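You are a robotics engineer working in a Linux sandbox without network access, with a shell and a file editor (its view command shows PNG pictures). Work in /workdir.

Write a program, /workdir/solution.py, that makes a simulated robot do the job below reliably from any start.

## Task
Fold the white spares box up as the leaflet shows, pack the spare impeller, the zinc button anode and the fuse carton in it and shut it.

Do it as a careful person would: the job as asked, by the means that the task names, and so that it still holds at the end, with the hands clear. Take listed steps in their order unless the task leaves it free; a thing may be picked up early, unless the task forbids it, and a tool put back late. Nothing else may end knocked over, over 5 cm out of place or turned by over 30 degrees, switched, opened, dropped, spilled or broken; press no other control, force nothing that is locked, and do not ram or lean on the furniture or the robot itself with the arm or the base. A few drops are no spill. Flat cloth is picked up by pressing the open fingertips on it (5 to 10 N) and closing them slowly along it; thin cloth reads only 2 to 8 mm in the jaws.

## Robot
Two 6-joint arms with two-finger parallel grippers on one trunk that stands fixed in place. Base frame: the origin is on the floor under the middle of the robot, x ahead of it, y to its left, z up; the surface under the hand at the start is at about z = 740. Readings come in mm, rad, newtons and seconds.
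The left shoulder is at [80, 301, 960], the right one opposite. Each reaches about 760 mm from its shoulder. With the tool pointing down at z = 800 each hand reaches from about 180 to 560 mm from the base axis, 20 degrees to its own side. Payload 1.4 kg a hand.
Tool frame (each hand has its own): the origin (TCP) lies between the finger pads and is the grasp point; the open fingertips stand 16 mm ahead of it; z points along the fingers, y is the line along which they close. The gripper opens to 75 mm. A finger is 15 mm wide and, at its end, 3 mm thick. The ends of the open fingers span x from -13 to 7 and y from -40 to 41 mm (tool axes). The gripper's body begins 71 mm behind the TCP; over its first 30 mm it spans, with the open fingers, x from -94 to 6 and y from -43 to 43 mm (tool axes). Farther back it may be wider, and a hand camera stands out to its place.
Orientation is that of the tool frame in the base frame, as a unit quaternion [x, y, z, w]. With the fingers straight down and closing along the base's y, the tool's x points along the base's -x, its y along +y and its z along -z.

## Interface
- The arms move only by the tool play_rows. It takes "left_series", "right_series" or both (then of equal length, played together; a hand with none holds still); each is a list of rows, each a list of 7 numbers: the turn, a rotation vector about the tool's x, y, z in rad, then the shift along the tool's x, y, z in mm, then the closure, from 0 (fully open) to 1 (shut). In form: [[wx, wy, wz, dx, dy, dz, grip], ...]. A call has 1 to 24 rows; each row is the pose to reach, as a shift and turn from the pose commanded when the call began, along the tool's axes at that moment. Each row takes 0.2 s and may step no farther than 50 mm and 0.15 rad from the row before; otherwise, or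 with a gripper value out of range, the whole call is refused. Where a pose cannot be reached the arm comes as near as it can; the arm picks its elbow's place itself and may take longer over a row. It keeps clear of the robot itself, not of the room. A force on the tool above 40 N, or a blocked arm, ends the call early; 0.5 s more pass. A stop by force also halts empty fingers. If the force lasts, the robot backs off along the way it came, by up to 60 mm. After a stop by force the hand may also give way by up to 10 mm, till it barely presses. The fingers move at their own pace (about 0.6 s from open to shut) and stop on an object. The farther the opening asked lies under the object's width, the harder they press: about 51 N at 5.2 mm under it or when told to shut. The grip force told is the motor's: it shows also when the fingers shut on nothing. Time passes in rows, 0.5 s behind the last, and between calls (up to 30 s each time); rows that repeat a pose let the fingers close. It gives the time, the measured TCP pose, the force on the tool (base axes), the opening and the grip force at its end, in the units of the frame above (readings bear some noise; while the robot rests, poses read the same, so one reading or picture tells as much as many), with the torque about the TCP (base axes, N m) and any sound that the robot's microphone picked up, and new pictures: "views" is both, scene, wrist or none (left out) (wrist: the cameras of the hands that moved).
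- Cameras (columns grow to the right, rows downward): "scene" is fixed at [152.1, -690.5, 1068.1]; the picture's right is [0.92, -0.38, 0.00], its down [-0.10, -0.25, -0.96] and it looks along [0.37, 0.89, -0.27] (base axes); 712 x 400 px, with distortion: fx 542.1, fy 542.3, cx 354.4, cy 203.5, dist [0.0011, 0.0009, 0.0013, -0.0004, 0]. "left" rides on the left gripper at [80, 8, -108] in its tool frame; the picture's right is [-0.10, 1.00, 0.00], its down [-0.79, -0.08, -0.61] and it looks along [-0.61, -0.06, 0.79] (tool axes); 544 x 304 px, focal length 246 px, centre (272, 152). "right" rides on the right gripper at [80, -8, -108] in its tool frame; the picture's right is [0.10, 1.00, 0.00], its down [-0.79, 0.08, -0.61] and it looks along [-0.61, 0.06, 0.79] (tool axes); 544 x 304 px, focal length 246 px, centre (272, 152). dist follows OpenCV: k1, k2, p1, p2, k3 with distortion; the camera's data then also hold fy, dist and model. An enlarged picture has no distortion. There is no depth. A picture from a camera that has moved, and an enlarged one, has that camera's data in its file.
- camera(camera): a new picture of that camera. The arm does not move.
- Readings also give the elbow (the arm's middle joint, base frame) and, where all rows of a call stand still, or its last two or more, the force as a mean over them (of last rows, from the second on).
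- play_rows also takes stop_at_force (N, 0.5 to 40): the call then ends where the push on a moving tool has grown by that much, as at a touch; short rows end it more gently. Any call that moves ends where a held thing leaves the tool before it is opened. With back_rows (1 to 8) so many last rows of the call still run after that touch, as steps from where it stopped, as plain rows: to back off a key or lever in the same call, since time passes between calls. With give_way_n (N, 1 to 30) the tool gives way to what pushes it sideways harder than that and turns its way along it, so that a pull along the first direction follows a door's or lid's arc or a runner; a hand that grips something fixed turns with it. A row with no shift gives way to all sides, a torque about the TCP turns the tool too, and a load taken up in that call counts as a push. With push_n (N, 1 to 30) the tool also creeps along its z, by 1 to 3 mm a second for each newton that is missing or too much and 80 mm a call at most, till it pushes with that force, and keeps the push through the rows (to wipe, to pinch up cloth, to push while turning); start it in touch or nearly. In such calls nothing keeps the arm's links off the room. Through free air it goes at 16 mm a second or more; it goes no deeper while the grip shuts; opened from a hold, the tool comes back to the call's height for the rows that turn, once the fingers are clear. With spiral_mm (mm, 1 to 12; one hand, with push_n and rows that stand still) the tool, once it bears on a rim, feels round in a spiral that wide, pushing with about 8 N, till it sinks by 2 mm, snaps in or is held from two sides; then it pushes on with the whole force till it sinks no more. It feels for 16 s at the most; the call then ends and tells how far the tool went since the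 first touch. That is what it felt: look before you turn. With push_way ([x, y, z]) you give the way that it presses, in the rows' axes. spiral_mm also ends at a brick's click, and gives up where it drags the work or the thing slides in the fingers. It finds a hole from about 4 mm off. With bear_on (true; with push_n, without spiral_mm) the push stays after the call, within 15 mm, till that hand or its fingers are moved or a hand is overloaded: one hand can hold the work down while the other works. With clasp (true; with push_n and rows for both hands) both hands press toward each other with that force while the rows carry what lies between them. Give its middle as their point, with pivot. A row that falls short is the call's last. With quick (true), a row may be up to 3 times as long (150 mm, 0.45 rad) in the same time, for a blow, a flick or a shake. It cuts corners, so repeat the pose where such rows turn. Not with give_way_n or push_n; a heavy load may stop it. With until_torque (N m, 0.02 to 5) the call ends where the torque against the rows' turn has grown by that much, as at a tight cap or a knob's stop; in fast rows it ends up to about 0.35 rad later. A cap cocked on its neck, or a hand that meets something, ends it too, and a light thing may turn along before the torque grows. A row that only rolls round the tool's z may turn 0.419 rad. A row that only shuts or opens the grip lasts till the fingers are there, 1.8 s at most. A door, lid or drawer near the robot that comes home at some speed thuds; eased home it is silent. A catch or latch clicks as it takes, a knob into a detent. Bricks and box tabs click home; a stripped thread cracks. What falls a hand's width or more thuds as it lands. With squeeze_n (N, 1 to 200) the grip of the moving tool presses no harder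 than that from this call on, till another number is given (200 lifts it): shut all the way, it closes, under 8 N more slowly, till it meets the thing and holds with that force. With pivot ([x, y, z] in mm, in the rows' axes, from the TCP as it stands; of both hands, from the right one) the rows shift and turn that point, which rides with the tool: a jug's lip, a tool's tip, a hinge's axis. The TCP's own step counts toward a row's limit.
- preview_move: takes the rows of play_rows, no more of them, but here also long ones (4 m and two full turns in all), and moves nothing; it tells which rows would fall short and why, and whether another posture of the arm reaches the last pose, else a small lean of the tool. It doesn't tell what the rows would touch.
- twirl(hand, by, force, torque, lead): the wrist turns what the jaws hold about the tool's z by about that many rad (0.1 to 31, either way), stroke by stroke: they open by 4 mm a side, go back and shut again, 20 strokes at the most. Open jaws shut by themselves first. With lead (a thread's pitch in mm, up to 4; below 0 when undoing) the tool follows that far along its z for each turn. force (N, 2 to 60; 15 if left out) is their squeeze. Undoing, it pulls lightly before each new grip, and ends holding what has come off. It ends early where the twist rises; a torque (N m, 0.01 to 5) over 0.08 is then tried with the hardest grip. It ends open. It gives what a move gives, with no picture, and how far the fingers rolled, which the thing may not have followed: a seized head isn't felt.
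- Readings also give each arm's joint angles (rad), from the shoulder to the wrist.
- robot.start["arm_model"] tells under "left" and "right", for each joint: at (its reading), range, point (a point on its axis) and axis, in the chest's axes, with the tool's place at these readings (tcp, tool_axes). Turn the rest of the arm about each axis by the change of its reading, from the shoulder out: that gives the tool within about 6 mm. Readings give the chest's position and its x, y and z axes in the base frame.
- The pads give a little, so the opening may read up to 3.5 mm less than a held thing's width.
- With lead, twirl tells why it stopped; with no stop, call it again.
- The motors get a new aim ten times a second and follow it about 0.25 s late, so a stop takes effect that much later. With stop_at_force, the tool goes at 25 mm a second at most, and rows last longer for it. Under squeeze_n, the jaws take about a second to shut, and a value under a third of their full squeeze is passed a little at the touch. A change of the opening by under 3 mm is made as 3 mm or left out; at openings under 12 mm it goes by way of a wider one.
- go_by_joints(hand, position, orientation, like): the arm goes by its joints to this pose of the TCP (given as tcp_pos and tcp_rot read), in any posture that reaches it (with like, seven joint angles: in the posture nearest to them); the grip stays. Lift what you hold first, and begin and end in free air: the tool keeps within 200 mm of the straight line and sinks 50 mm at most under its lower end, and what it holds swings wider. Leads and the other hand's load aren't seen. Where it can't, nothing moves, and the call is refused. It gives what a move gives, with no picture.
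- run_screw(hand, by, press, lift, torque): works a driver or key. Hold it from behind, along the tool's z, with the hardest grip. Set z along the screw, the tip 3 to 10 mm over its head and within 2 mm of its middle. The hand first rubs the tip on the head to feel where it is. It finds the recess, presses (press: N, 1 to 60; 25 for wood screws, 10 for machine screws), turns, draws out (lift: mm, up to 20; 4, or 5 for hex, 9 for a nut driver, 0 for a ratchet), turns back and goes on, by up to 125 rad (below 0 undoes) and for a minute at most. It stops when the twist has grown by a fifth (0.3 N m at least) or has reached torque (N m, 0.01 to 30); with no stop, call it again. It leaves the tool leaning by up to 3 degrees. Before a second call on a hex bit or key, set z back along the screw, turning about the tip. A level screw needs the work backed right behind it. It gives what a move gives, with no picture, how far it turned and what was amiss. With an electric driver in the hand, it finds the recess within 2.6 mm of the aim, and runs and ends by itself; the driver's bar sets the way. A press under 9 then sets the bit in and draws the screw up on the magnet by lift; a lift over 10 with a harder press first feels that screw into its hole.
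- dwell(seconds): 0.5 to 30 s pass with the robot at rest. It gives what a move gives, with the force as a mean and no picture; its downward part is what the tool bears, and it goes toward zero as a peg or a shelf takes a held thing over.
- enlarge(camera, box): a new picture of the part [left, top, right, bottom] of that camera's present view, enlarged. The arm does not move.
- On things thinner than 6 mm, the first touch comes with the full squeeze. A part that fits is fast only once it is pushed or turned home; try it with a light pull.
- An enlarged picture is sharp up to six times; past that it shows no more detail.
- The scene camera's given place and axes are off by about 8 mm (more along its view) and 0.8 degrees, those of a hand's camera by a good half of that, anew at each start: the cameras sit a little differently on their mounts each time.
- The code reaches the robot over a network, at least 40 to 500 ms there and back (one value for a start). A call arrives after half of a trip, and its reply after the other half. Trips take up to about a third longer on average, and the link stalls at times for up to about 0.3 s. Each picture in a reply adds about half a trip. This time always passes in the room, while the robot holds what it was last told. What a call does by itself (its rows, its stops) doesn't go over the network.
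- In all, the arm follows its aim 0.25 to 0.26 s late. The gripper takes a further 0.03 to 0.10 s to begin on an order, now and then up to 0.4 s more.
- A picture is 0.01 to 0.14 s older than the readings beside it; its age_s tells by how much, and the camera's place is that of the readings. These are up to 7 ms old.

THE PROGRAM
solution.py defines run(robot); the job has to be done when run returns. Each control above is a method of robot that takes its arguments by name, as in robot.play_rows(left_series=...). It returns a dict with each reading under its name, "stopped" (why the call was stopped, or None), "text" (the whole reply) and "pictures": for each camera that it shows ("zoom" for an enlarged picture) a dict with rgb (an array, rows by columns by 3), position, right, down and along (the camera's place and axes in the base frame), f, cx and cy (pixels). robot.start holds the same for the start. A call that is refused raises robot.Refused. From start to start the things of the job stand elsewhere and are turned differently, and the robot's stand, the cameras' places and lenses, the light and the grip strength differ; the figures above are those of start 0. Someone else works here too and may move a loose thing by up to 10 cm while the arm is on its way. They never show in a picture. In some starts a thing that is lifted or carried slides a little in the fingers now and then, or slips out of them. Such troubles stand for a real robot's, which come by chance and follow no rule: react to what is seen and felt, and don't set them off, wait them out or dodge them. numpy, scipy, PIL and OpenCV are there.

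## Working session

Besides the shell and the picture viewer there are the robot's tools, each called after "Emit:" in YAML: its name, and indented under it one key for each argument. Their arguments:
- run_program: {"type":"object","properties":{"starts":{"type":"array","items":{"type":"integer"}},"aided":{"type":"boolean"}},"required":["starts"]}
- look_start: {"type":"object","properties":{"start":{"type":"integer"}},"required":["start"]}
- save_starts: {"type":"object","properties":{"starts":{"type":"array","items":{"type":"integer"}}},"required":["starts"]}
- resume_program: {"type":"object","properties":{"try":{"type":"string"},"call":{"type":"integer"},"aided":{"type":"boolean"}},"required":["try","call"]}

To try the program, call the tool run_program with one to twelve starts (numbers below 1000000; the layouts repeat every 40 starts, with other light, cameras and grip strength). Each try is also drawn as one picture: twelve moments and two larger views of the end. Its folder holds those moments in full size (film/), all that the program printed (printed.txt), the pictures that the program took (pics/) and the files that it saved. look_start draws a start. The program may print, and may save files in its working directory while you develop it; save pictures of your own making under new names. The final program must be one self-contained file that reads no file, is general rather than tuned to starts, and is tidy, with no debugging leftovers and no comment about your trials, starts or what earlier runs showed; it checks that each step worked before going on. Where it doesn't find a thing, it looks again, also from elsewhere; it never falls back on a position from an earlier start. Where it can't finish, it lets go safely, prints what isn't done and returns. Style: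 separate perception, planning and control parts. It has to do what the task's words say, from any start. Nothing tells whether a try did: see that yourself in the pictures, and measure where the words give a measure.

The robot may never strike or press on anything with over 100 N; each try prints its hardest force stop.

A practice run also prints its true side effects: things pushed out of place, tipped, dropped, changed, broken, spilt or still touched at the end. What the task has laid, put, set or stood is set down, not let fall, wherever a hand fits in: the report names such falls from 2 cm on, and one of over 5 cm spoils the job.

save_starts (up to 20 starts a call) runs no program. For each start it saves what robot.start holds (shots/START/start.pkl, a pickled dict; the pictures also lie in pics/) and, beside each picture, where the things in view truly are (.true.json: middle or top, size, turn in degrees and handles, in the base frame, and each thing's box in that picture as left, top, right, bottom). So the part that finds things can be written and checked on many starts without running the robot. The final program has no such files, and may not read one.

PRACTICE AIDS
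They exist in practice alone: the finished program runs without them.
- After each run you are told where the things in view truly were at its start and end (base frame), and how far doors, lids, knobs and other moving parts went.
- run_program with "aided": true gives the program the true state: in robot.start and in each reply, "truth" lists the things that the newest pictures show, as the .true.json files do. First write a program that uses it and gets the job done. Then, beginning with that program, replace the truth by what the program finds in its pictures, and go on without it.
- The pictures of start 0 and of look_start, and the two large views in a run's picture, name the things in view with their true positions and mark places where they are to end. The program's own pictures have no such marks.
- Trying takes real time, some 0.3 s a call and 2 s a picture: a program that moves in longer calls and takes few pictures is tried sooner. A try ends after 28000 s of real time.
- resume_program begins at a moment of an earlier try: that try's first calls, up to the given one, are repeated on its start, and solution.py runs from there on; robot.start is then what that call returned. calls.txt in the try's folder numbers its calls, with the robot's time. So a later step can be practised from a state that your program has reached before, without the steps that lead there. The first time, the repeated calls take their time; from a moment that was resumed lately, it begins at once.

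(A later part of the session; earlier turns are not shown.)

Emit:
run_program:
  starts: [1015,1016,1017,1018,1019,1020,1021,1022,1023,1024,1025,1026]

```text
start 1015: the program ran to its end; ended at 1528 s after 549 calls; force stops 0; side effects: none; picture: runs/112_start1015/film.png
truly, at the start (base frame, mm): white spares box middle [313.0, 9.0, 741.0], turned -2.0 degrees; spare impeller middle [251.0, 411.0, 751.0], turned 81.0 degrees; white spares box inside top [313.0, 11.0, 743.0], turned -2.0 degrees; zinc button anode middle [447.0, 291.0, 750.0], turned 150.0 degrees; fuse carton middle [347.0, -368.0, 750.0], turned 78.0 degrees; white spares box lid middle [321.0, 210.0, 741.0], turned to 0.0 degrees (shut 90.0, open 0.0); white spares box lid flap middle [324.0, 304.0, 741.0], turned to 0.0 degrees (shut 90.0, open 0.0); white spares box left lid wing middle [209.0, 218.0, 741.0], turned to 0.0 degrees (shut 90.0, open 0.0); white spares box right lid wing middle [433.0, 209.0, 741.0], turned to 0.0 degrees (shut 90.0, open 0.0); white spares box back wall middle [317.0, 112.0, 741.0], turned to -0.0 degrees (shut 90.0, open 0.0); white spares box front wall middle [309.0, -94.0, 741.0], turned to -0.0 degrees (shut 90.0, open 0.0); white spares box wall top middle [308.0, -124.0, 741.0], turned to -0.0 degrees (shut 90.0, open 0.0); white spares box left back ear middle [194.0, 116.0, 741.0], turned to 0.0 degrees (shut 90.0, open 0.0); white spares box left front ear middle [186.0, -88.0, 741.0], turned to -0.0 degrees (shut 90.0, open 0.0); white spares box inner wall middle [307.0, -153.0, 741.0], turned to -0.0 degrees (shut 90.0, open 0.0); white spares box right back ear middle [440.0, 107.0, 741.0], turned to 0.0 degrees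 (shut 90.0, open 0.0)
truly, at the end (base frame, mm): white spares box wall top middle [395.0, -199.0, 795.0], turned to 87.5 degrees (shut 90.0, open 0.0); white spares box front wall middle [395.0, -202.0, 768.0], turned to 89.5 degrees (shut 90.0, open 0.0); white spares box inner wall middle [396.0, -195.0, 769.0], turned to 91.7 degrees (shut 90.0, open 0.0); white spares box lid flap middle [396.0, -190.0, 772.0], turned to 87.2 degrees (shut 90.0, open 0.0)
truly, parts that move: white spares box lid turns from 90 (shut) to 0 (open) degrees: 0 at the start, -0.3 to 92.5 on the way, 92.5 at the end; white spares box lid flap turns from 90 (shut) to 0 (open) degrees: 0 at the start, -12.7 to 122.6 on the way, 87.2 at the end; white spares box left lid wing turns from 90 (shut) to 0 (open) degrees: 0 at the start, 0 to 149.2 on the way, 89 at the end; white spares box right lid wing turns from 90 (shut) to 0 (open) degrees: 0 at the start, 0 to 150 on the way, 89.3 at the end; white spares box back wall turns from 90 (shut) to 0 (open) degrees: -0 at the start, -1 to 90.5 on the way, 87.6 at the end; white spares box front wall turns from 90 (shut) to 0 (open) degrees: -0 at the start, -0.1 to 90.5 on the way, 89.5 at the end; white spares box wall top turns from 90 (shut) to 0 (open) degrees: -0 at the start, -0 to 98.2 on the way, 87.5 at the end; white spares box left back ear turns from 90 (shut) to 0 (open) degrees: 0 at the start, -28.7 to 145.7 on the way, 89.5 at the end

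start 1016: the program ran to its end; ended at 1890 s after 716 calls; force stops 0; side effects: none; picture: runs/112_start1016/film.png
truly, at the start (base frame, mm): white spares box middle [413.0, 152.0, 741.0], turned -32.0 degrees; spare impeller middle [325.0, 523.0, 751.0], turned -25.0 degrees; white spares box inside top [414.0, 153.0, 743.0], turned -32.0 degrees; zinc button anode middle [309.0, 388.0, 750.0], turned -6.0 degrees; fuse carton middle [310.0, -167.0, 750.0], turned -163.0 degrees; white spares box inner wall middle [325.0, 14.0, 741.0], turned to -0.0 degrees (shut 90.0, open 0.0); white spares box wall top middle [341.0, 39.0, 741.0], turned to -0.0 degrees (shut 90.0, open 0.0); white spares box front wall middle [357.0, 64.0, 741.0], turned to -0.0 degrees (shut 90.0, open 0.0); white spares box left lid wing middle [428.0, 384.0, 741.0], turned to 0.0 degrees (shut 90.0, open 0.0); white spares box left back ear middle [364.0, 304.0, 741.0], turned to 0.0 degrees (shut 90.0, open 0.0); white spares box left front ear middle [254.0, 131.0, 741.0], turned to -0.0 degrees (shut 90.0, open 0.0); white spares box right front ear middle [461.0, -1.0, 741.0], turned to -0.0 degrees (shut 90.0, open 0.0); white spares box left side middle [309.0, 218.0, 741.0], turned to 0.0 degrees (shut 90.0, open 0.0); white spares box lid middle [521.0, 321.0, 741.0], turned to 0.0 degrees (shut 90.0, open 0.0); white spares box back wall middle [468.0, 239.0, 741.0], turned to -0.0 degrees (shut 90.0, open 0.0); white spares box lid flap middle [571.0, 400.0, 741.0], turned to 0.0 degrees (shut 90.0, open 0.0)
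truly, at the end (base frame, mm): white spares box middle [405.0, -128.0, 741.0], turned -7.0 degrees; zinc button anode middle [705.0, 248.0, 750.0], turned -98.0 degrees; fuse carton middle [418.0, -379.0, 750.0], turned 167.0 degrees; white spares box wall top middle [395.0, -201.0, 795.0], turned to 87.3 degrees (shut 90.0, open 0.0); white spares box inner wall middle [396.0, -197.0, 769.0], turned to 91.9 degrees (shut 90.0, open 0.0)
truly, parts that move: white spares box inner wall turns from 90 (shut) to 0 (open) degrees: -0 at the start, -0 to 110.9 on the way, 91.9 at the end; white spares box wall top turns from 90 (shut) to 0 (open) degrees: -0 at the start, -0 to 98.1 on the way, 87.3 at the end; white spares box front wall turns from 90 (shut) to 0 (open) degrees: -0 at the start, -0.1 to 90.5 on the way, 89.5 at the end; white spares box left lid wing turns from 90 (shut) to 0 (open) degrees: 0 at the start, 0 to 149.3 on the way, 89.1 at the end; white spares box left back ear turns from 90 (shut) to 0 (open) degrees: 0 at the start, -27.9 to 146.6 on the way, 87.3 at the end; white spares box left front ear turns from 90 (shut) to 0 (open) degrees: -0 at the start, -28.2 to 145.6 on the way, 89.6 at the end; white spares box right front ear turns from 90 (shut) to 0 (open) degrees: -0 at the start, -25.1 to 146.2 on the way, 89.6 at the end; white spares box left side turns from 90 (shut) to 0 (open) degrees: 0 at the start, 0 to 146.6 on the way, 89.2 at the end
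A try failed, as stopped in row 5 (left hand): the held thing left the tool; the commanded pose is now the measured one
A try failed, as the anode is not in the jaws
A try failed, as the card does not stay folded
A try failed, as stopped in row 1 (left hand): the held thing left the tool; the commanded pose is now the measured one
Stopped, as the anode is not to be found. Not done: pack the anode; pack the carton; shut the box

start 1017: the program ran to its end; ended at 1618 s after 535 calls; force stops 0; side effects: none; picture: runs/112_start1017/film.png
truly, at the start (base frame, mm): white spares box middle [470.0, -36.0, 741.0], turned 10.0 degrees; spare impeller middle [540.0, 396.0, 751.0], turned 43.0 degrees; white spares box inside top [469.0, -34.0, 743.0], turned 10.0 degrees; zinc button anode middle [323.0, 343.0, 750.0], turned 35.0 degrees; fuse carton middle [426.0, -374.0, 750.0], turned 99.0 degrees; white spares box lid flap middle [418.0, 254.0, 741.0], turned to 0.0 degrees (shut 90.0, open 0.0); white spares box inner wall middle [498.0, -196.0, 741.0], turned to -0.0 degrees (shut 90.0, open 0.0); white spares box left front ear middle [366.0, -158.0, 741.0], turned to -0.0 degrees (shut 90.0, open 0.0); white spares box wall top middle [493.0, -167.0, 741.0], turned to -0.0 degrees (shut 90.0, open 0.0); white spares box left lid wing middle [323.0, 146.0, 741.0], turned to 0.0 degrees (shut 90.0, open 0.0); white spares box front wall middle [488.0, -138.0, 741.0], turned to -0.0 degrees (shut 90.0, open 0.0)
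truly, at the end (base frame, mm): 
truly, parts that move: white spares box lid flap turns from 90 (shut) to 0 (open) degrees: 0 at the start, -13.9 to 122 on the way, 86.5 at the end; white spares box inner wall turns from 90 (shut) to 0 (open) degrees: -0 at the start, -0.1 to 110 on the way, 90.3 at the end; white spares box left front ear turns from 90 (shut) to 0 (open) degrees: -0 at the start, -33.6 to 146.1 on the way, 89.6 at the end; white spares box wall top turns from 90 (shut) to 0 (open) degrees: -0 at the start, -0 to 98.1 on the way, 89 at the end; white spares box left lid wing turns from 90 (shut) to 0 (open) degrees: 0 at the start, 0 to 149.8 on the way, 89 at the end; white spares box front wall turns from 90 (shut) to 0 (open) degrees: -0 at the start, -0.1 to 90.5 on the way, 89.5 at the end; white spares box lid turns from 90 (shut) to 0 (open) degrees: 0 at the start, -0.2 to 93.3 on the way, 93.2 at the end; white spares box right lid wing turns from 90 (shut) to 0 (open) degrees: 0 at the start, -0.3 to 148.9 on the way, 88.8 at the end

start 1018: the program ran to its end; ended at 1692 s after 543 calls; force stops 0; side effects: none; picture: runs/112_start1018/film.png
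truly, at the start (base frame, mm): white spares box middle [362.0, 74.0, 741.0], turned -154.0 degrees; spare impeller middle [548.0, 431.0, 751.0], turned 5.0 degrees; white spares box inside top [363.0, 72.0, 743.0], turned -154.0 degrees; zinc button anode middle [349.0, 401.0, 750.0], turned -58.0 degrees; fuse carton middle [312.0, -291.0, 750.0], turned 34.0 degrees; white spares box inner wall middle [292.0, 220.0, 741.0], turned to -0.0 degrees (shut 90.0, open 0.0); white spares box right back ear middle [296.0, -72.0, 741.0], turned to 0.0 degrees (shut 90.0, open 0.0); white spares box right side middle [251.0, 21.0, 741.0], turned to 0.0 degrees (shut 90.0, open 0.0); white spares box wall top middle [305.0, 194.0, 741.0], turned to -0.0 degrees (shut 90.0, open 0.0); white spares box left front ear middle [429.0, 219.0, 741.0], turned to -0.0 degrees (shut 90.0, open 0.0); white spares box front wall middle [318.0, 167.0, 741.0], turned to -0.0 degrees (shut 90.0, open 0.0); white spares box back wall middle [407.0, -19.0, 741.0], turned to -0.0 degrees (shut 90.0, open 0.0); white spares box right lid wing middle [349.0, -159.0, 741.0], turned to 0.0 degrees (shut 90.0, open 0.0); white spares box right front ear middle [207.0, 113.0, 741.0], turned to -0.0 degrees (shut 90.0, open 0.0); white spares box lid middle [449.0, -108.0, 741.0], turned to 0.0 degrees (shut 90.0, open 0.0); white spares box left side middle [474.0, 127.0, 741.0], turned to 0.0 degrees (shut 90.0, open 0.0)
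truly, at the end (base frame, mm): 
truly, parts that move: white spares box inner wall turns from 90 (shut) to 0 (open) degrees: -0 at the start, -0 to 109.8 on the way, 91.3 at the end; white spares box right back ear turns from 90 (shut) to 0 (open) degrees: 0 at the start, -22.8 to 146.7 on the way, 89.5 at the end; white spares box right side turns from 90 (shut) to 0 (open) degrees: 0 at the start, 0 to 144.4 on the way, 89.4 at the end; white spares box wall top turns from 90 (shut) to 0 (open) degrees: -0 at the start, -0 to 98.4 on the way, 87.9 at the end; white spares box left front ear turns from 90 (shut) to 0 (open) degrees: -0 at the start, -28 to 144.9 on the way, 89.6 at the end; white spares box front wall turns from 90 (shut) to 0 (open) degrees: -0 at the start, -0.1 to 90.5 on the way, 89.5 at the end; white spares box back wall turns from 90 (shut) to 0 (open) degrees: -0 at the start, -1 to 90.5 on the way, 87.6 at the end; white spares box right lid wing turns from 90 (shut) to 0 (open) degrees: 0 at the start, 0 to 149.1 on the way, 88.9 at the end

start 1019: the program ran to its end; ended at 1604 s after 552 calls; force stops 0; side effects: none; picture: runs/112_start1019/film.png
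truly, at the start (base frame, mm): white spares box middle [328.0, 103.0, 741.0], turned 168.0 degrees; spare impeller middle [658.0, 338.0, 751.0], turned 78.0 degrees; white spares box inside top [328.0, 102.0, 743.0], turned 168.0 degrees; zinc button anode middle [344.0, 357.0, 750.0], turned -93.0 degrees; fuse carton middle [332.0, -306.0, 750.0], turned 179.0 degrees; white spares box inner wall middle [362.0, 262.0, 741.0], turned to -0.0 degrees (shut 90.0, open 0.0); white spares box lid middle [285.0, -93.0, 741.0], turned to -0.0 degrees (shut 90.0, open 0.0); white spares box wall top middle [356.0, 233.0, 741.0], turned to -0.0 degrees (shut 90.0, open 0.0); white spares box front wall middle [350.0, 204.0, 741.0], turned to -0.0 degrees (shut 90.0, open 0.0); white spares box back wall middle [306.0, 2.0, 741.0], turned to -0.0 degrees (shut 90.0, open 0.0); white spares box right lid wing middle [175.0, -73.0, 741.0], turned to 0.0 degrees (shut 90.0, open 0.0); white spares box right back ear middle [186.0, 29.0, 741.0], turned to 0.0 degrees (shut 90.0, open 0.0); white spares box lid flap middle [265.0, -185.0, 741.0], turned to 0.0 degrees (shut 90.0, open 0.0); white spares box right front ear middle [230.0, 230.0, 741.0], turned to -0.0 degrees (shut 90.0, open 0.0); white spares box left lid wing middle [394.0, -120.0, 741.0], turned to 0.0 degrees (shut 90.0, open 0.0); white spares box left front ear middle [470.0, 177.0, 741.0], turned to -0.0 degrees (shut 90.0, open 0.0)
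truly, at the end (base frame, mm): white spares box wall top middle [398.0, 193.0, 795.0], turned to 87.5 degrees (shut 90.0, open 0.0); white spares box front wall middle [397.0, 196.0, 768.0], turned to 89.5 degrees (shut 90.0, open 0.0)
truly, parts that move: white spares box inner wall turns from 90 (shut) to 0 (open) degrees: -0 at the start, -0.1 to 108.2 on the way, 91.7 at the end; white spares box lid turns from 90 (shut) to 0 (open) degrees: -0 at the start, -0.2 to 91.4 on the way, 91.4 at the end; white spares box wall top turns from 90 (shut) to 0 (open) degrees: -0 at the start, -0 to 98.3 on the way, 87.5 at the end; white spares box front wall turns from 90 (shut) to 0 (open) degrees: -0 at the start, -0.1 to 90.5 on the way, 89.5 at the end; white spares box back wall turns from 90 (shut) to 0 (open) degrees: -0 at the start, -0.7 to 90.5 on the way, 87.5 at the end; white spares box right lid wing turns from 90 (shut) to 0 (open) degrees: 0 at the start, 0 to 150 on the way, 89.5 at the end; white spares box right back ear turns from 90 (shut) to 0 (open) degrees: 0 at the start, -27.9 to 145.6 on the way, 89.4 at the end; white spares box lid flap turns from 90 (shut) to 0 (open) degrees: 0 at the start, -18.3 to 123.1 on the way, 88.2 at the end

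start 1020: the program ran to its end; ended at 1700 s after 608 calls; force stops 0; side effects: none; picture: runs/112_start1020/film.png
truly, at the start (base frame, mm): white spares box middle [339.0, 166.0, 741.0], turned 178.0 degrees; spare impeller middle [489.0, 546.0, 751.0], turned -40.0 degrees; white spares box inside top [339.0, 164.0, 743.0], turned 178.0 degrees; zinc button anode middle [224.0, 421.0, 750.0], turned 175.0 degrees; fuse carton middle [431.0, -268.0, 750.0], turned -171.0 degrees; white spares box right back ear middle [213.0, 67.0, 741.0], turned to 0.0 degrees (shut 90.0, open 0.0); white spares box back wall middle [336.0, 62.0, 741.0], turned to -0.0 degrees (shut 90.0, open 0.0); white spares box inner wall middle [344.0, 328.0, 741.0], turned to -0.0 degrees (shut 90.0, open 0.0); white spares box wall top middle [343.0, 299.0, 741.0], turned to -0.0 degrees (shut 90.0, open 0.0); white spares box right lid wing middle [221.0, -35.0, 741.0], turned to 0.0 degrees (shut 90.0, open 0.0); white spares box lid middle [333.0, -36.0, 741.0], turned to 0.0 degrees (shut 90.0, open 0.0); white spares box front wall middle [342.0, 269.0, 741.0], turned to -0.0 degrees (shut 90.0, open 0.0); white spares box right front ear middle [219.0, 272.0, 741.0], turned to -0.0 degrees (shut 90.0, open 0.0); white spares box right side middle [216.0, 169.0, 741.0], turned to 0.0 degrees (shut 90.0, open 0.0); white spares box lid flap middle [330.0, -129.0, 741.0], turned to 0.0 degrees (shut 90.0, open 0.0); white spares box left back ear middle [459.0, 59.0, 741.0], turned to 0.0 degrees (shut 90.0, open 0.0)
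truly, at the end (base frame, mm): white spares box wall top middle [401.0, 195.0, 795.0], turned to 87.7 degrees (shut 90.0, open 0.0); white spares box front wall middle [400.0, 199.0, 768.0], turned to 89.5 degrees (shut 90.0, open 0.0); white spares box lid flap middle [401.0, 187.0, 775.0], turned to 88.2 degrees (shut 90.0, open 0.0); white spares box inner wall middle [401.0, 192.0, 769.0], turned to 91.5 degrees (shut 90.0, open 0.0)
truly, parts that move: white spares box right back ear turns from 90 (shut) to 0 (open) degrees: 0 at the start, -27.9 to 144.9 on the way, 89.4 at the end; white spares box back wall turns from 90 (shut) to 0 (open) degrees: -0 at the start, -0.7 to 90.5 on the way, 87.5 at the end; white spares box inner wall turns from 90 (shut) to 0 (open) degrees: -0 at the start, -0.1 to 109.4 on the way, 91.5 at the end; white spares box wall top turns from 90 (shut) to 0 (open) degrees: -0 at the start, -0 to 98 on the way, 87.7 at the end; white spares box right lid wing turns from 90 (shut) to 0 (open) degrees: 0 at the start, 0 to 149.4 on the way, 89 at the end; white spares box lid turns from 90 (shut) to 0 (open) degrees: 0 at the start, -1.8 to 91.3 on the way, 91.3 at the end; white spares box front wall turns from 90 (shut) to 0 (open) degrees: -0 at the start, -0.1 to 90.5 on the way, 89.5 at the end; white spares box right front ear turns from 90 (shut) to 0 (open) degrees: -0 at the start, -27.9 to 145.6 on the way, 89.6 at the end
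A try failed, as the left jaws read 0.0 mm where they should hold card
A try failed, as the right jaws read 0.0 mm where they should hold card

start 1021: the program ran to its end; ended at 1707 s after 613 calls; force stops 0; side effects: none; picture: runs/112_start1021/film.png
truly, at the start (base frame, mm): white spares box middle [504.0, 66.0, 741.0], turned 32.0 degrees; spare impeller middle [639.0, 418.0, 751.0], turned -24.0 degrees; white spares box inside top [503.0, 68.0, 743.0], turned 32.0 degrees; zinc button anode middle [415.0, 491.0, 750.0], turned -110.0 degrees; fuse carton middle [616.0, -345.0, 750.0], turned 159.0 degrees; white spares box left lid wing middle [300.0, 179.0, 741.0], turned to 0.0 degrees (shut 90.0, open 0.0); white spares box lid middle [396.0, 236.0, 741.0], turned to -0.0 degrees (shut 90.0, open 0.0); white spares box lid flap middle [347.0, 315.0, 741.0], turned to 0.0 degrees (shut 90.0, open 0.0); white spares box left side middle [400.0, 0.0, 741.0], turned to 0.0 degrees (shut 90.0, open 0.0); white spares box left back ear middle [345.0, 87.0, 741.0], turned to 0.0 degrees (shut 90.0, open 0.0); white spares box back wall middle [449.0, 154.0, 741.0], turned to -0.0 degrees (shut 90.0, open 0.0); white spares box left front ear middle [455.0, -86.0, 741.0], turned to -0.0 degrees (shut 90.0, open 0.0); white spares box right lid wing middle [490.0, 299.0, 741.0], turned to 0.0 degrees (shut 90.0, open 0.0); white spares box right back ear middle [553.0, 219.0, 741.0], turned to 0.0 degrees (shut 90.0, open 0.0); white spares box front wall middle [559.0, -21.0, 741.0], turned to -0.0 degrees (shut 90.0, open 0.0); white spares box wall top middle [575.0, -46.0, 741.0], turned to -0.0 degrees (shut 90.0, open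 0.0)
truly, at the end (base frame, mm): 
truly, parts that move: white spares box left lid wing turns from 90 (shut) to 0 (open) degrees: 0 at the start, 0 to 149.3 on the way, 89 at the end; white spares box lid turns from 90 (shut) to 0 (open) degrees: -0 at the start, -0.2 to 92 on the way, 92 at the end; white spares box lid flap turns from 90 (shut) to 0 (open) degrees: 0 at the start, -20.6 to 121 on the way, 87.6 at the end; white spares box left side turns from 90 (shut) to 0 (open) degrees: 0 at the start, -1.3 to 146.7 on the way, 89.4 at the end; white spares box left back ear turns from 90 (shut) to 0 (open) degrees: 0 at the start, -27.9 to 145.7 on the way, 89.5 at the end; white spares box back wall turns from 90 (shut) to 0 (open) degrees: -0 at the start, -0.8 to 90.5 on the way, 87.6 at the end; white spares box left front ear turns from 90 (shut) to 0 (open) degrees: -0 at the start, -28.7 to 146.8 on the way, 89.6 at the end; white spares box right lid wing turns from 90 (shut) to 0 (open) degrees: 0 at the start, -0.2 to 151.1 on the way, 90.1 at the end
A try failed, as stopped in row 21 (right hand): the arm was blocked (hand on something outside); the commanded pose is now the measured one

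start 1022: the program ran to its end; ended at 1575 s after 537 calls; force stops 0; side effects: none; picture: runs/112_start1022/film.png
truly, at the start (base frame, mm): white spares box middle [470.0, -96.0, 741.0], turned -12.0 degrees; spare impeller middle [378.0, 263.0, 751.0], turned -176.0 degrees; white spares box inside top [470.0, -94.0, 743.0], turned -12.0 degrees; zinc button anode middle [573.0, 279.0, 750.0], turned -85.0 degrees; fuse carton middle [457.0, -420.0, 750.0], turned 143.0 degrees; white spares box left front ear middle [328.0, -170.0, 741.0], turned to -0.0 degrees (shut 90.0, open 0.0); white spares box left side middle [350.0, -69.0, 741.0], turned to 0.0 degrees (shut 90.0, open 0.0); white spares box left back ear middle [372.0, 31.0, 741.0], turned to 0.0 degrees (shut 90.0, open 0.0); white spares box left lid wing middle [404.0, 128.0, 741.0], turned to 0.0 degrees (shut 90.0, open 0.0); white spares box front wall middle [448.0, -197.0, 741.0], turned to -0.0 degrees (shut 90.0, open 0.0); white spares box wall top middle [441.0, -226.0, 741.0], turned to -0.0 degrees (shut 90.0, open 0.0); white spares box inner wall middle [435.0, -255.0, 741.0], turned to -0.0 degrees (shut 90.0, open 0.0); white spares box back wall middle [492.0, 5.0, 741.0], turned to -0.0 degrees (shut 90.0, open 0.0); white spares box lid middle [513.0, 101.0, 741.0], turned to 0.0 degrees (shut 90.0, open 0.0); white spares box right front ear middle [568.0, -222.0, 741.0], turned to -0.0 degrees (shut 90.0, open 0.0); white spares box right side middle [590.0, -122.0, 741.0], turned to 0.0 degrees (shut 90.0, open 0.0)
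truly, at the end (base frame, mm): white spares box wall top middle [408.0, -179.0, 795.0], turned to 87.6 degrees (shut 90.0, open 0.0)
truly, parts that move: white spares box left front ear turns from 90 (shut) to 0 (open) degrees: -0 at the start, -27.9 to 145.8 on the way, 89.6 at the end; white spares box left side turns from 90 (shut) to 0 (open) degrees: 0 at the start, 0 to 146 on the way, 89.5 at the end; white spares box left back ear turns from 90 (shut) to 0 (open) degrees: 0 at the start, -27.3 to 146.2 on the way, 89.5 at the end; white spares box left lid wing turns from 90 (shut) to 0 (open) degrees: 0 at the start, 0 to 149.9 on the way, 89 at the end; white spares box front wall turns from 90 (shut) to 0 (open) degrees: -0 at the start, -0.1 to 90.5 on the way, 89.5 at the end; white spares box wall top turns from 90 (shut) to 0 (open) degrees: -0 at the start, -0 to 97.9 on the way, 87.6 at the end; white spares box inner wall turns from 90 (shut) to 0 (open) degrees: -0 at the start, -0.1 to 107.1 on the way, 91.6 at the end; white spares box back wall turns from 90 (shut) to 0 (open) degrees: -0 at the start, -0.6 to 90.5 on the way, 87.6 at the end

start 1023: the program ran to its end; ended at 1706 s after 590 calls; force stops 0; side effects: none; picture: runs/112_start1023/film.png
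truly, at the start (base frame, mm): white spares box middle [527.0, 37.0, 741.0], turned 157.0 degrees; spare impeller middle [525.0, 357.0, 751.0], turned -77.0 degrees; white spares box inside top [527.0, 36.0, 743.0], turned 157.0 degrees; zinc button anode middle [721.0, 238.0, 750.0], turned -2.0 degrees; fuse carton middle [510.0, -398.0, 750.0], turned 57.0 degrees; white spares box right lid wing middle [345.0, -108.0, 741.0], turned to 0.0 degrees (shut 90.0, open 0.0); white spares box right back ear middle [374.0, -10.0, 741.0], turned to 0.0 degrees (shut 90.0, open 0.0); white spares box lid middle [450.0, -149.0, 741.0], turned to 0.0 degrees (shut 90.0, open 0.0); white spares box lid flap middle [414.0, -235.0, 741.0], turned to 0.0 degrees (shut 90.0, open 0.0); white spares box back wall middle [488.0, -58.0, 741.0], turned to -0.0 degrees (shut 90.0, open 0.0); white spares box right side middle [414.0, 85.0, 741.0], turned to 0.0 degrees (shut 90.0, open 0.0); white spares box left lid wing middle [552.0, -195.0, 741.0], turned to 0.0 degrees (shut 90.0, open 0.0); white spares box left back ear middle [601.0, -105.0, 741.0], turned to 0.0 degrees (shut 90.0, open 0.0); white spares box right front ear middle [453.0, 179.0, 741.0], turned to -0.0 degrees (shut 90.0, open 0.0); white spares box left side middle [641.0, -10.0, 741.0], turned to 0.0 degrees (shut 90.0, open 0.0); white spares box front wall middle [567.0, 132.0, 741.0], turned to -0.0 degrees (shut 90.0, open 0.0)
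truly, at the end (base frame, mm): white spares box wall top middle [412.0, 195.0, 795.0], turned to 88.7 degrees (shut 90.0, open 0.0)
truly, parts that move: white spares box right lid wing turns from 90 (shut) to 0 (open) degrees: 0 at the start, 0 to 150 on the way, 89.2 at the end; white spares box right back ear turns from 90 (shut) to 0 (open) degrees: 0 at the start, -30.5 to 145 on the way, 89.4 at the end; white spares box lid turns from 90 (shut) to 0 (open) degrees: 0 at the start, -2.1 to 91.4 on the way, 91.4 at the end; white spares box lid flap turns from 90 (shut) to 0 (open) degrees: 0 at the start, -19.6 to 122.8 on the way, 88.2 at the end; white spares box back wall turns from 90 (shut) to 0 (open) degrees: -0 at the start, -1.2 to 90.5 on the way, 87.5 at the end; white spares box right side turns from 90 (shut) to 0 (open) degrees: 0 at the start, 0 to 147.4 on the way, 89.4 at the end; white spares box left lid wing turns from 90 (shut) to 0 (open) degrees: 0 at the start, -0.7 to 149.9 on the way, 89.2 at the end; white spares box left back ear turns from 90 (shut) to 0 (open) degrees: 0 at the start, -25.4 to 146.3 on the way, 89.4 at the end

start 1024: the program ran to its end; ended at 1621 s after 596 calls; force stops 0; side effects: none; picture: runs/112_start1024/film.png
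truly, at the start (base frame, mm): white spares box middle [506.0, 249.0, 741.0], turned 159.0 degrees; spare impeller middle [529.0, 576.0, 751.0], turned 9.0 degrees; white spares box inside top [506.0, 248.0, 743.0], turned 159.0 degrees; zinc button anode middle [667.0, 449.0, 750.0], turned 61.0 degrees; fuse carton middle [597.0, -87.0, 750.0], turned -154.0 degrees; white spares box right lid wing middle [327.0, 99.0, 741.0], turned to 0.0 degrees (shut 90.0, open 0.0); white spares box right side middle [392.0, 294.0, 741.0], turned to 0.0 degrees (shut 90.0, open 0.0); white spares box lid flap middle [399.0, -25.0, 741.0], turned to 0.0 degrees (shut 90.0, open 0.0); white spares box right front ear middle [429.0, 389.0, 741.0], turned to -0.0 degrees (shut 90.0, open 0.0); white spares box lid middle [433.0, 62.0, 741.0], turned to 0.0 degrees (shut 90.0, open 0.0); white spares box right back ear middle [354.0, 198.0, 741.0], turned to 0.0 degrees (shut 90.0, open 0.0); white spares box back wall middle [469.0, 153.0, 741.0], turned to -0.0 degrees (shut 90.0, open 0.0); white spares box front wall middle [544.0, 345.0, 741.0], turned to -0.0 degrees (shut 90.0, open 0.0); white spares box left lid wing middle [536.0, 18.0, 741.0], turned to 0.0 degrees (shut 90.0, open 0.0); white spares box wall top middle [555.0, 373.0, 741.0], turned to -0.0 degrees (shut 90.0, open 0.0); white spares box inner wall middle [565.0, 401.0, 741.0], turned to -0.0 degrees (shut 90.0, open 0.0)
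truly, at the end (base frame, mm): white spares box wall top middle [408.0, 177.0, 795.0], turned to 88.5 degrees (shut 90.0, open 0.0)
truly, parts that move: white spares box right lid wing turns from 90 (shut) to 0 (open) degrees: 0 at the start, 0 to 148.4 on the way, 88.4 at the end; white spares box right side turns from 90 (shut) to 0 (open) degrees: 0 at the start, 0 to 146.6 on the way, 89.4 at the end; white spares box lid flap turns from 90 (shut) to 0 (open) degrees: 0 at the start, -18.9 to 121.7 on the way, 87.8 at the end; white spares box right front ear turns from 90 (shut) to 0 (open) degrees: -0 at the start, -28.4 to 145.2 on the way, 89.6 at the end; white spares box lid turns from 90 (shut) to 0 (open) degrees: 0 at the start, -0.3 to 91.9 on the way, 91.9 at the end; white spares box right back ear turns from 90 (shut) to 0 (open) degrees: 0 at the start, -27.9 to 145 on the way, 89.4 at the end; white spares box back wall turns from 90 (shut) to 0 (open) degrees: -0 at the start, -0.3 to 90.5 on the way, 87.6 at the end; white spares box front wall turns from 90 (shut) to 0 (open) degrees: -0 at the start, -0.1 to 90.5 on the way, 89.5 at the end

start 1025: the program ran to its end; ended at 1505 s after 533 calls; force stops 0; side effects: none; picture: runs/112_start1025/film.png
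truly, at the start (base frame, mm): white spares box middle [406.0, 219.0, 741.0], turned -169.0 degrees; spare impeller middle [317.0, 478.0, 751.0], turned 135.0 degrees; white spares box inside top [406.0, 218.0, 743.0], turned -169.0 degrees; zinc button anode middle [456.0, 499.0, 750.0], turned -137.0 degrees; fuse carton middle [408.0, -232.0, 750.0], turned 104.0 degrees; white spares box right lid wing middle [334.0, -2.0, 741.0], turned to 0.0 degrees (shut 90.0, open 0.0); white spares box right back ear middle [304.0, 96.0, 741.0], turned to 0.0 degrees (shut 90.0, open 0.0); white spares box right front ear middle [266.0, 297.0, 741.0], turned to -0.0 degrees (shut 90.0, open 0.0); white spares box right side middle [285.0, 197.0, 741.0], turned to 0.0 degrees (shut 90.0, open 0.0); white spares box lid middle [443.0, 22.0, 741.0], turned to 0.0 degrees (shut 90.0, open 0.0); white spares box back wall middle [425.0, 118.0, 741.0], turned to -0.0 degrees (shut 90.0, open 0.0); white spares box front wall middle [387.0, 321.0, 741.0], turned to -0.0 degrees (shut 90.0, open 0.0); white spares box wall top middle [381.0, 350.0, 741.0], turned to -0.0 degrees (shut 90.0, open 0.0); white spares box inner wall middle [376.0, 379.0, 741.0], turned to -0.0 degrees (shut 90.0, open 0.0); white spares box lid flap middle [461.0, -70.0, 741.0], turned to 0.0 degrees (shut 90.0, open 0.0); white spares box left lid wing middle [554.0, 39.0, 741.0], turned to 0.0 degrees (shut 90.0, open 0.0)
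truly, at the end (base frame, mm): white spares box middle [399.0, 129.0, 741.0], turned -173.0 degrees; white spares box wall top middle [391.0, 202.0, 795.0], turned to 88.6 degrees (shut 90.0, open 0.0); white spares box front wall middle [391.0, 205.0, 768.0], turned to 89.5 degrees (shut 90.0, open 0.0); white spares box lid flap middle [392.0, 194.0, 776.0], turned to 88.6 degrees (shut 90.0, open 0.0); white spares box inner wall middle [391.0, 198.0, 769.0], turned to 90.6 degrees (shut 90.0, open 0.0)
truly, parts that move: white spares box right lid wing turns from 90 (shut) to 0 (open) degrees: 0 at the start, 0 to 150.1 on the way, 89.5 at the end; white spares box right back ear turns from 90 (shut) to 0 (open) degrees: 0 at the start, -26.6 to 145.4 on the way, 89.4 at the end; white spares box right front ear turns from 90 (shut) to 0 (open) degrees: -0 at the start, -27.5 to 144.8 on the way, 89.6 at the end; white spares box right side turns from 90 (shut) to 0 (open) degrees: 0 at the start, 0 to 145.8 on the way, 89.3 at the end; white spares box lid turns from 90 (shut) to 0 (open) degrees: 0 at the start, -0.4 to 90.9 on the way, 90.9 at the end; white spares box back wall turns from 90 (shut) to 0 (open) degrees: -0 at the start, -0.7 to 90.5 on the way, 87.5 at the end; white spares box front wall turns from 90 (shut) to 0 (open) degrees: -0 at the start, -0.1 to 90.5 on the way, 89.5 at the end; white spares box wall top turns from 90 (shut) to 0 (open) degrees: -0 at the start, -0 to 98.2 on the way, 88.6 at the end

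start 1026: the program ran to its end; ended at 1786 s after 575 calls; force stops 0; side effects: none; picture: runs/112_start1026/film.png
truly, at the start (base frame, mm): white spares box middle [457.0, 136.0, 741.0], turned -156.0 degrees; spare impeller middle [646.0, 432.0, 751.0], turned -143.0 degrees; white spares box inside top [458.0, 134.0, 743.0], turned -156.0 degrees; zinc button anode middle [412.0, 430.0, 750.0], turned -24.0 degrees; fuse carton middle [348.0, -158.0, 750.0], turned 151.0 degrees; white spares box right side middle [344.0, 86.0, 741.0], turned to 0.0 degrees (shut 90.0, open 0.0); white spares box right back ear middle [385.0, -7.0, 741.0], turned to 0.0 degrees (shut 90.0, open 0.0); white spares box right front ear middle [303.0, 180.0, 741.0], turned to -0.0 degrees (shut 90.0, open 0.0); white spares box right lid wing middle [436.0, -97.0, 741.0], turned to 0.0 degrees (shut 90.0, open 0.0); white spares box inner wall middle [392.0, 285.0, 741.0], turned to -0.0 degrees (shut 90.0, open 0.0); white spares box wall top middle [404.0, 258.0, 741.0], turned to -0.0 degrees (shut 90.0, open 0.0); white spares box front wall middle [416.0, 230.0, 741.0], turned to -0.0 degrees (shut 90.0, open 0.0); white spares box back wall middle [498.0, 41.0, 741.0], turned to -0.0 degrees (shut 90.0, open 0.0); white spares box lid middle [538.0, -49.0, 741.0], turned to 0.0 degrees (shut 90.0, open 0.0); white spares box left front ear middle [529.0, 279.0, 741.0], turned to -0.0 degrees (shut 90.0, open 0.0); white spares box lid flap middle [575.0, -134.0, 741.0], turned to 0.0 degrees (shut 90.0, open 0.0)
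truly, at the end (base frame, mm): white spares box wall top middle [402.0, 192.0, 795.0], turned to 87.4 degrees (shut 90.0, open 0.0); white spares box front wall middle [402.0, 195.0, 768.0], turned to 89.5 degrees (shut 90.0, open 0.0); white spares box lid flap middle [403.0, 183.0, 776.0], turned to 88.6 degrees (shut 90.0, open 0.0); white spares box inner wall middle [402.0, 188.0, 769.0], turned to 91.9 degrees (shut 90.0, open 0.0)
truly, parts that move: white spares box right side turns from 90 (shut) to 0 (open) degrees: 0 at the start, 0 to 146 on the way, 89.2 at the end; white spares box right back ear turns from 90 (shut) to 0 (open) degrees: 0 at the start, -27.2 to 145.9 on the way, 89.4 at the end; white spares box right front ear turns from 90 (shut) to 0 (open) degrees: -0 at the start, -28 to 145.8 on the way, 89.6 at the end; white spares box right lid wing turns from 90 (shut) to 0 (open) degrees: 0 at the start, 0 to 149 on the way, 88.8 at the end; white spares box inner wall turns from 90 (shut) to 0 (open) degrees: -0 at the start, -0 to 110.7 on the way, 91.9 at the end; white spares box wall top turns from 90 (shut) to 0 (open) degrees: -0 at the start, -0 to 98.2 on the way, 87.4 at the end; white spares box front wall turns from 90 (shut) to 0 (open) degrees: -0 at the start, -0.1 to 90.5 on the way, 89.5 at the end; white spares box back wall turns from 90 (shut) to 0 (open) degrees: -0 at the start, -0.6 to 90.5 on the way, 87.5 at the end
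```

```bash
cd /workdir; ls runs/112_start1016/ runs/112_start1016/pics | head -20; ls runs/112_start1016/pics | wc -l; grep -n "left the tool" runs/112_start1016/calls.txt | cut -c1-250; sed -n '495,540p' runs/112_start1016/calls.txt | cut -c1-200
```

```text
runs/112_start1016/:
calls.txt
film
film.png
pics
printed.txt
solution.py

runs/112_start1016/pics:
000_left.json
000_left.png
000_right.json
000_right.png
000_scene.json
000_scene.png
004_scene.json
004_scene.png
007_left.json
007_left.png
009_left.json
336
495 1417.8 s camera
496 1423.1 s play_rows
497 1426.8 s play_rows
498 1429.9 s play_rows
499 1437.4 s play_rows
500 1437.6 s camera
501 1441.5 s play_rows
502 1444.7 s play_rows
503 1445.8 s play_rows
504 1446.8 s play_rows
505 1449.9 s play_rows
506 1455.4 s play_rows
507 1470.0 s dwell
508 1474.5 s play_rows
509 1479.8 s play_rows
510 1479.9 s camera
511 1485.8 s play_rows
512 1488.9 s play_rows
513 1489.0 s camera
514 1495.2 s play_rows
515 1499.1 s play_rows
516 1502.1 s play_rows
517 1507.3 s play_rows
518 1510.3 s play_rows
519 1510.5 s camera
520 1514.6 s play_rows
521 1520.6 s play_rows
522 1520.7 s camera
523 1525.2 s play_rows
524 1527.6 s play_rows
525 1528.7 s play_rows
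526 1529.7 s play_rows
527 1530.8 s play_rows
528 1531.0 s camera
529 1532.9 s play_rows
530 1535.2 s play_rows
531 1538.7 s play_rows
532 1540.1 s play_rows
533 1545.7 s play_rows
534 1548.0 s play_rows
535 1552.1 s play_rows
536 1555.3 s play_rows
537 1556.4 s play_rows
538 1557.4 s play_rows
539 1557.6 s camera
540 1561.0 s play_rows
```

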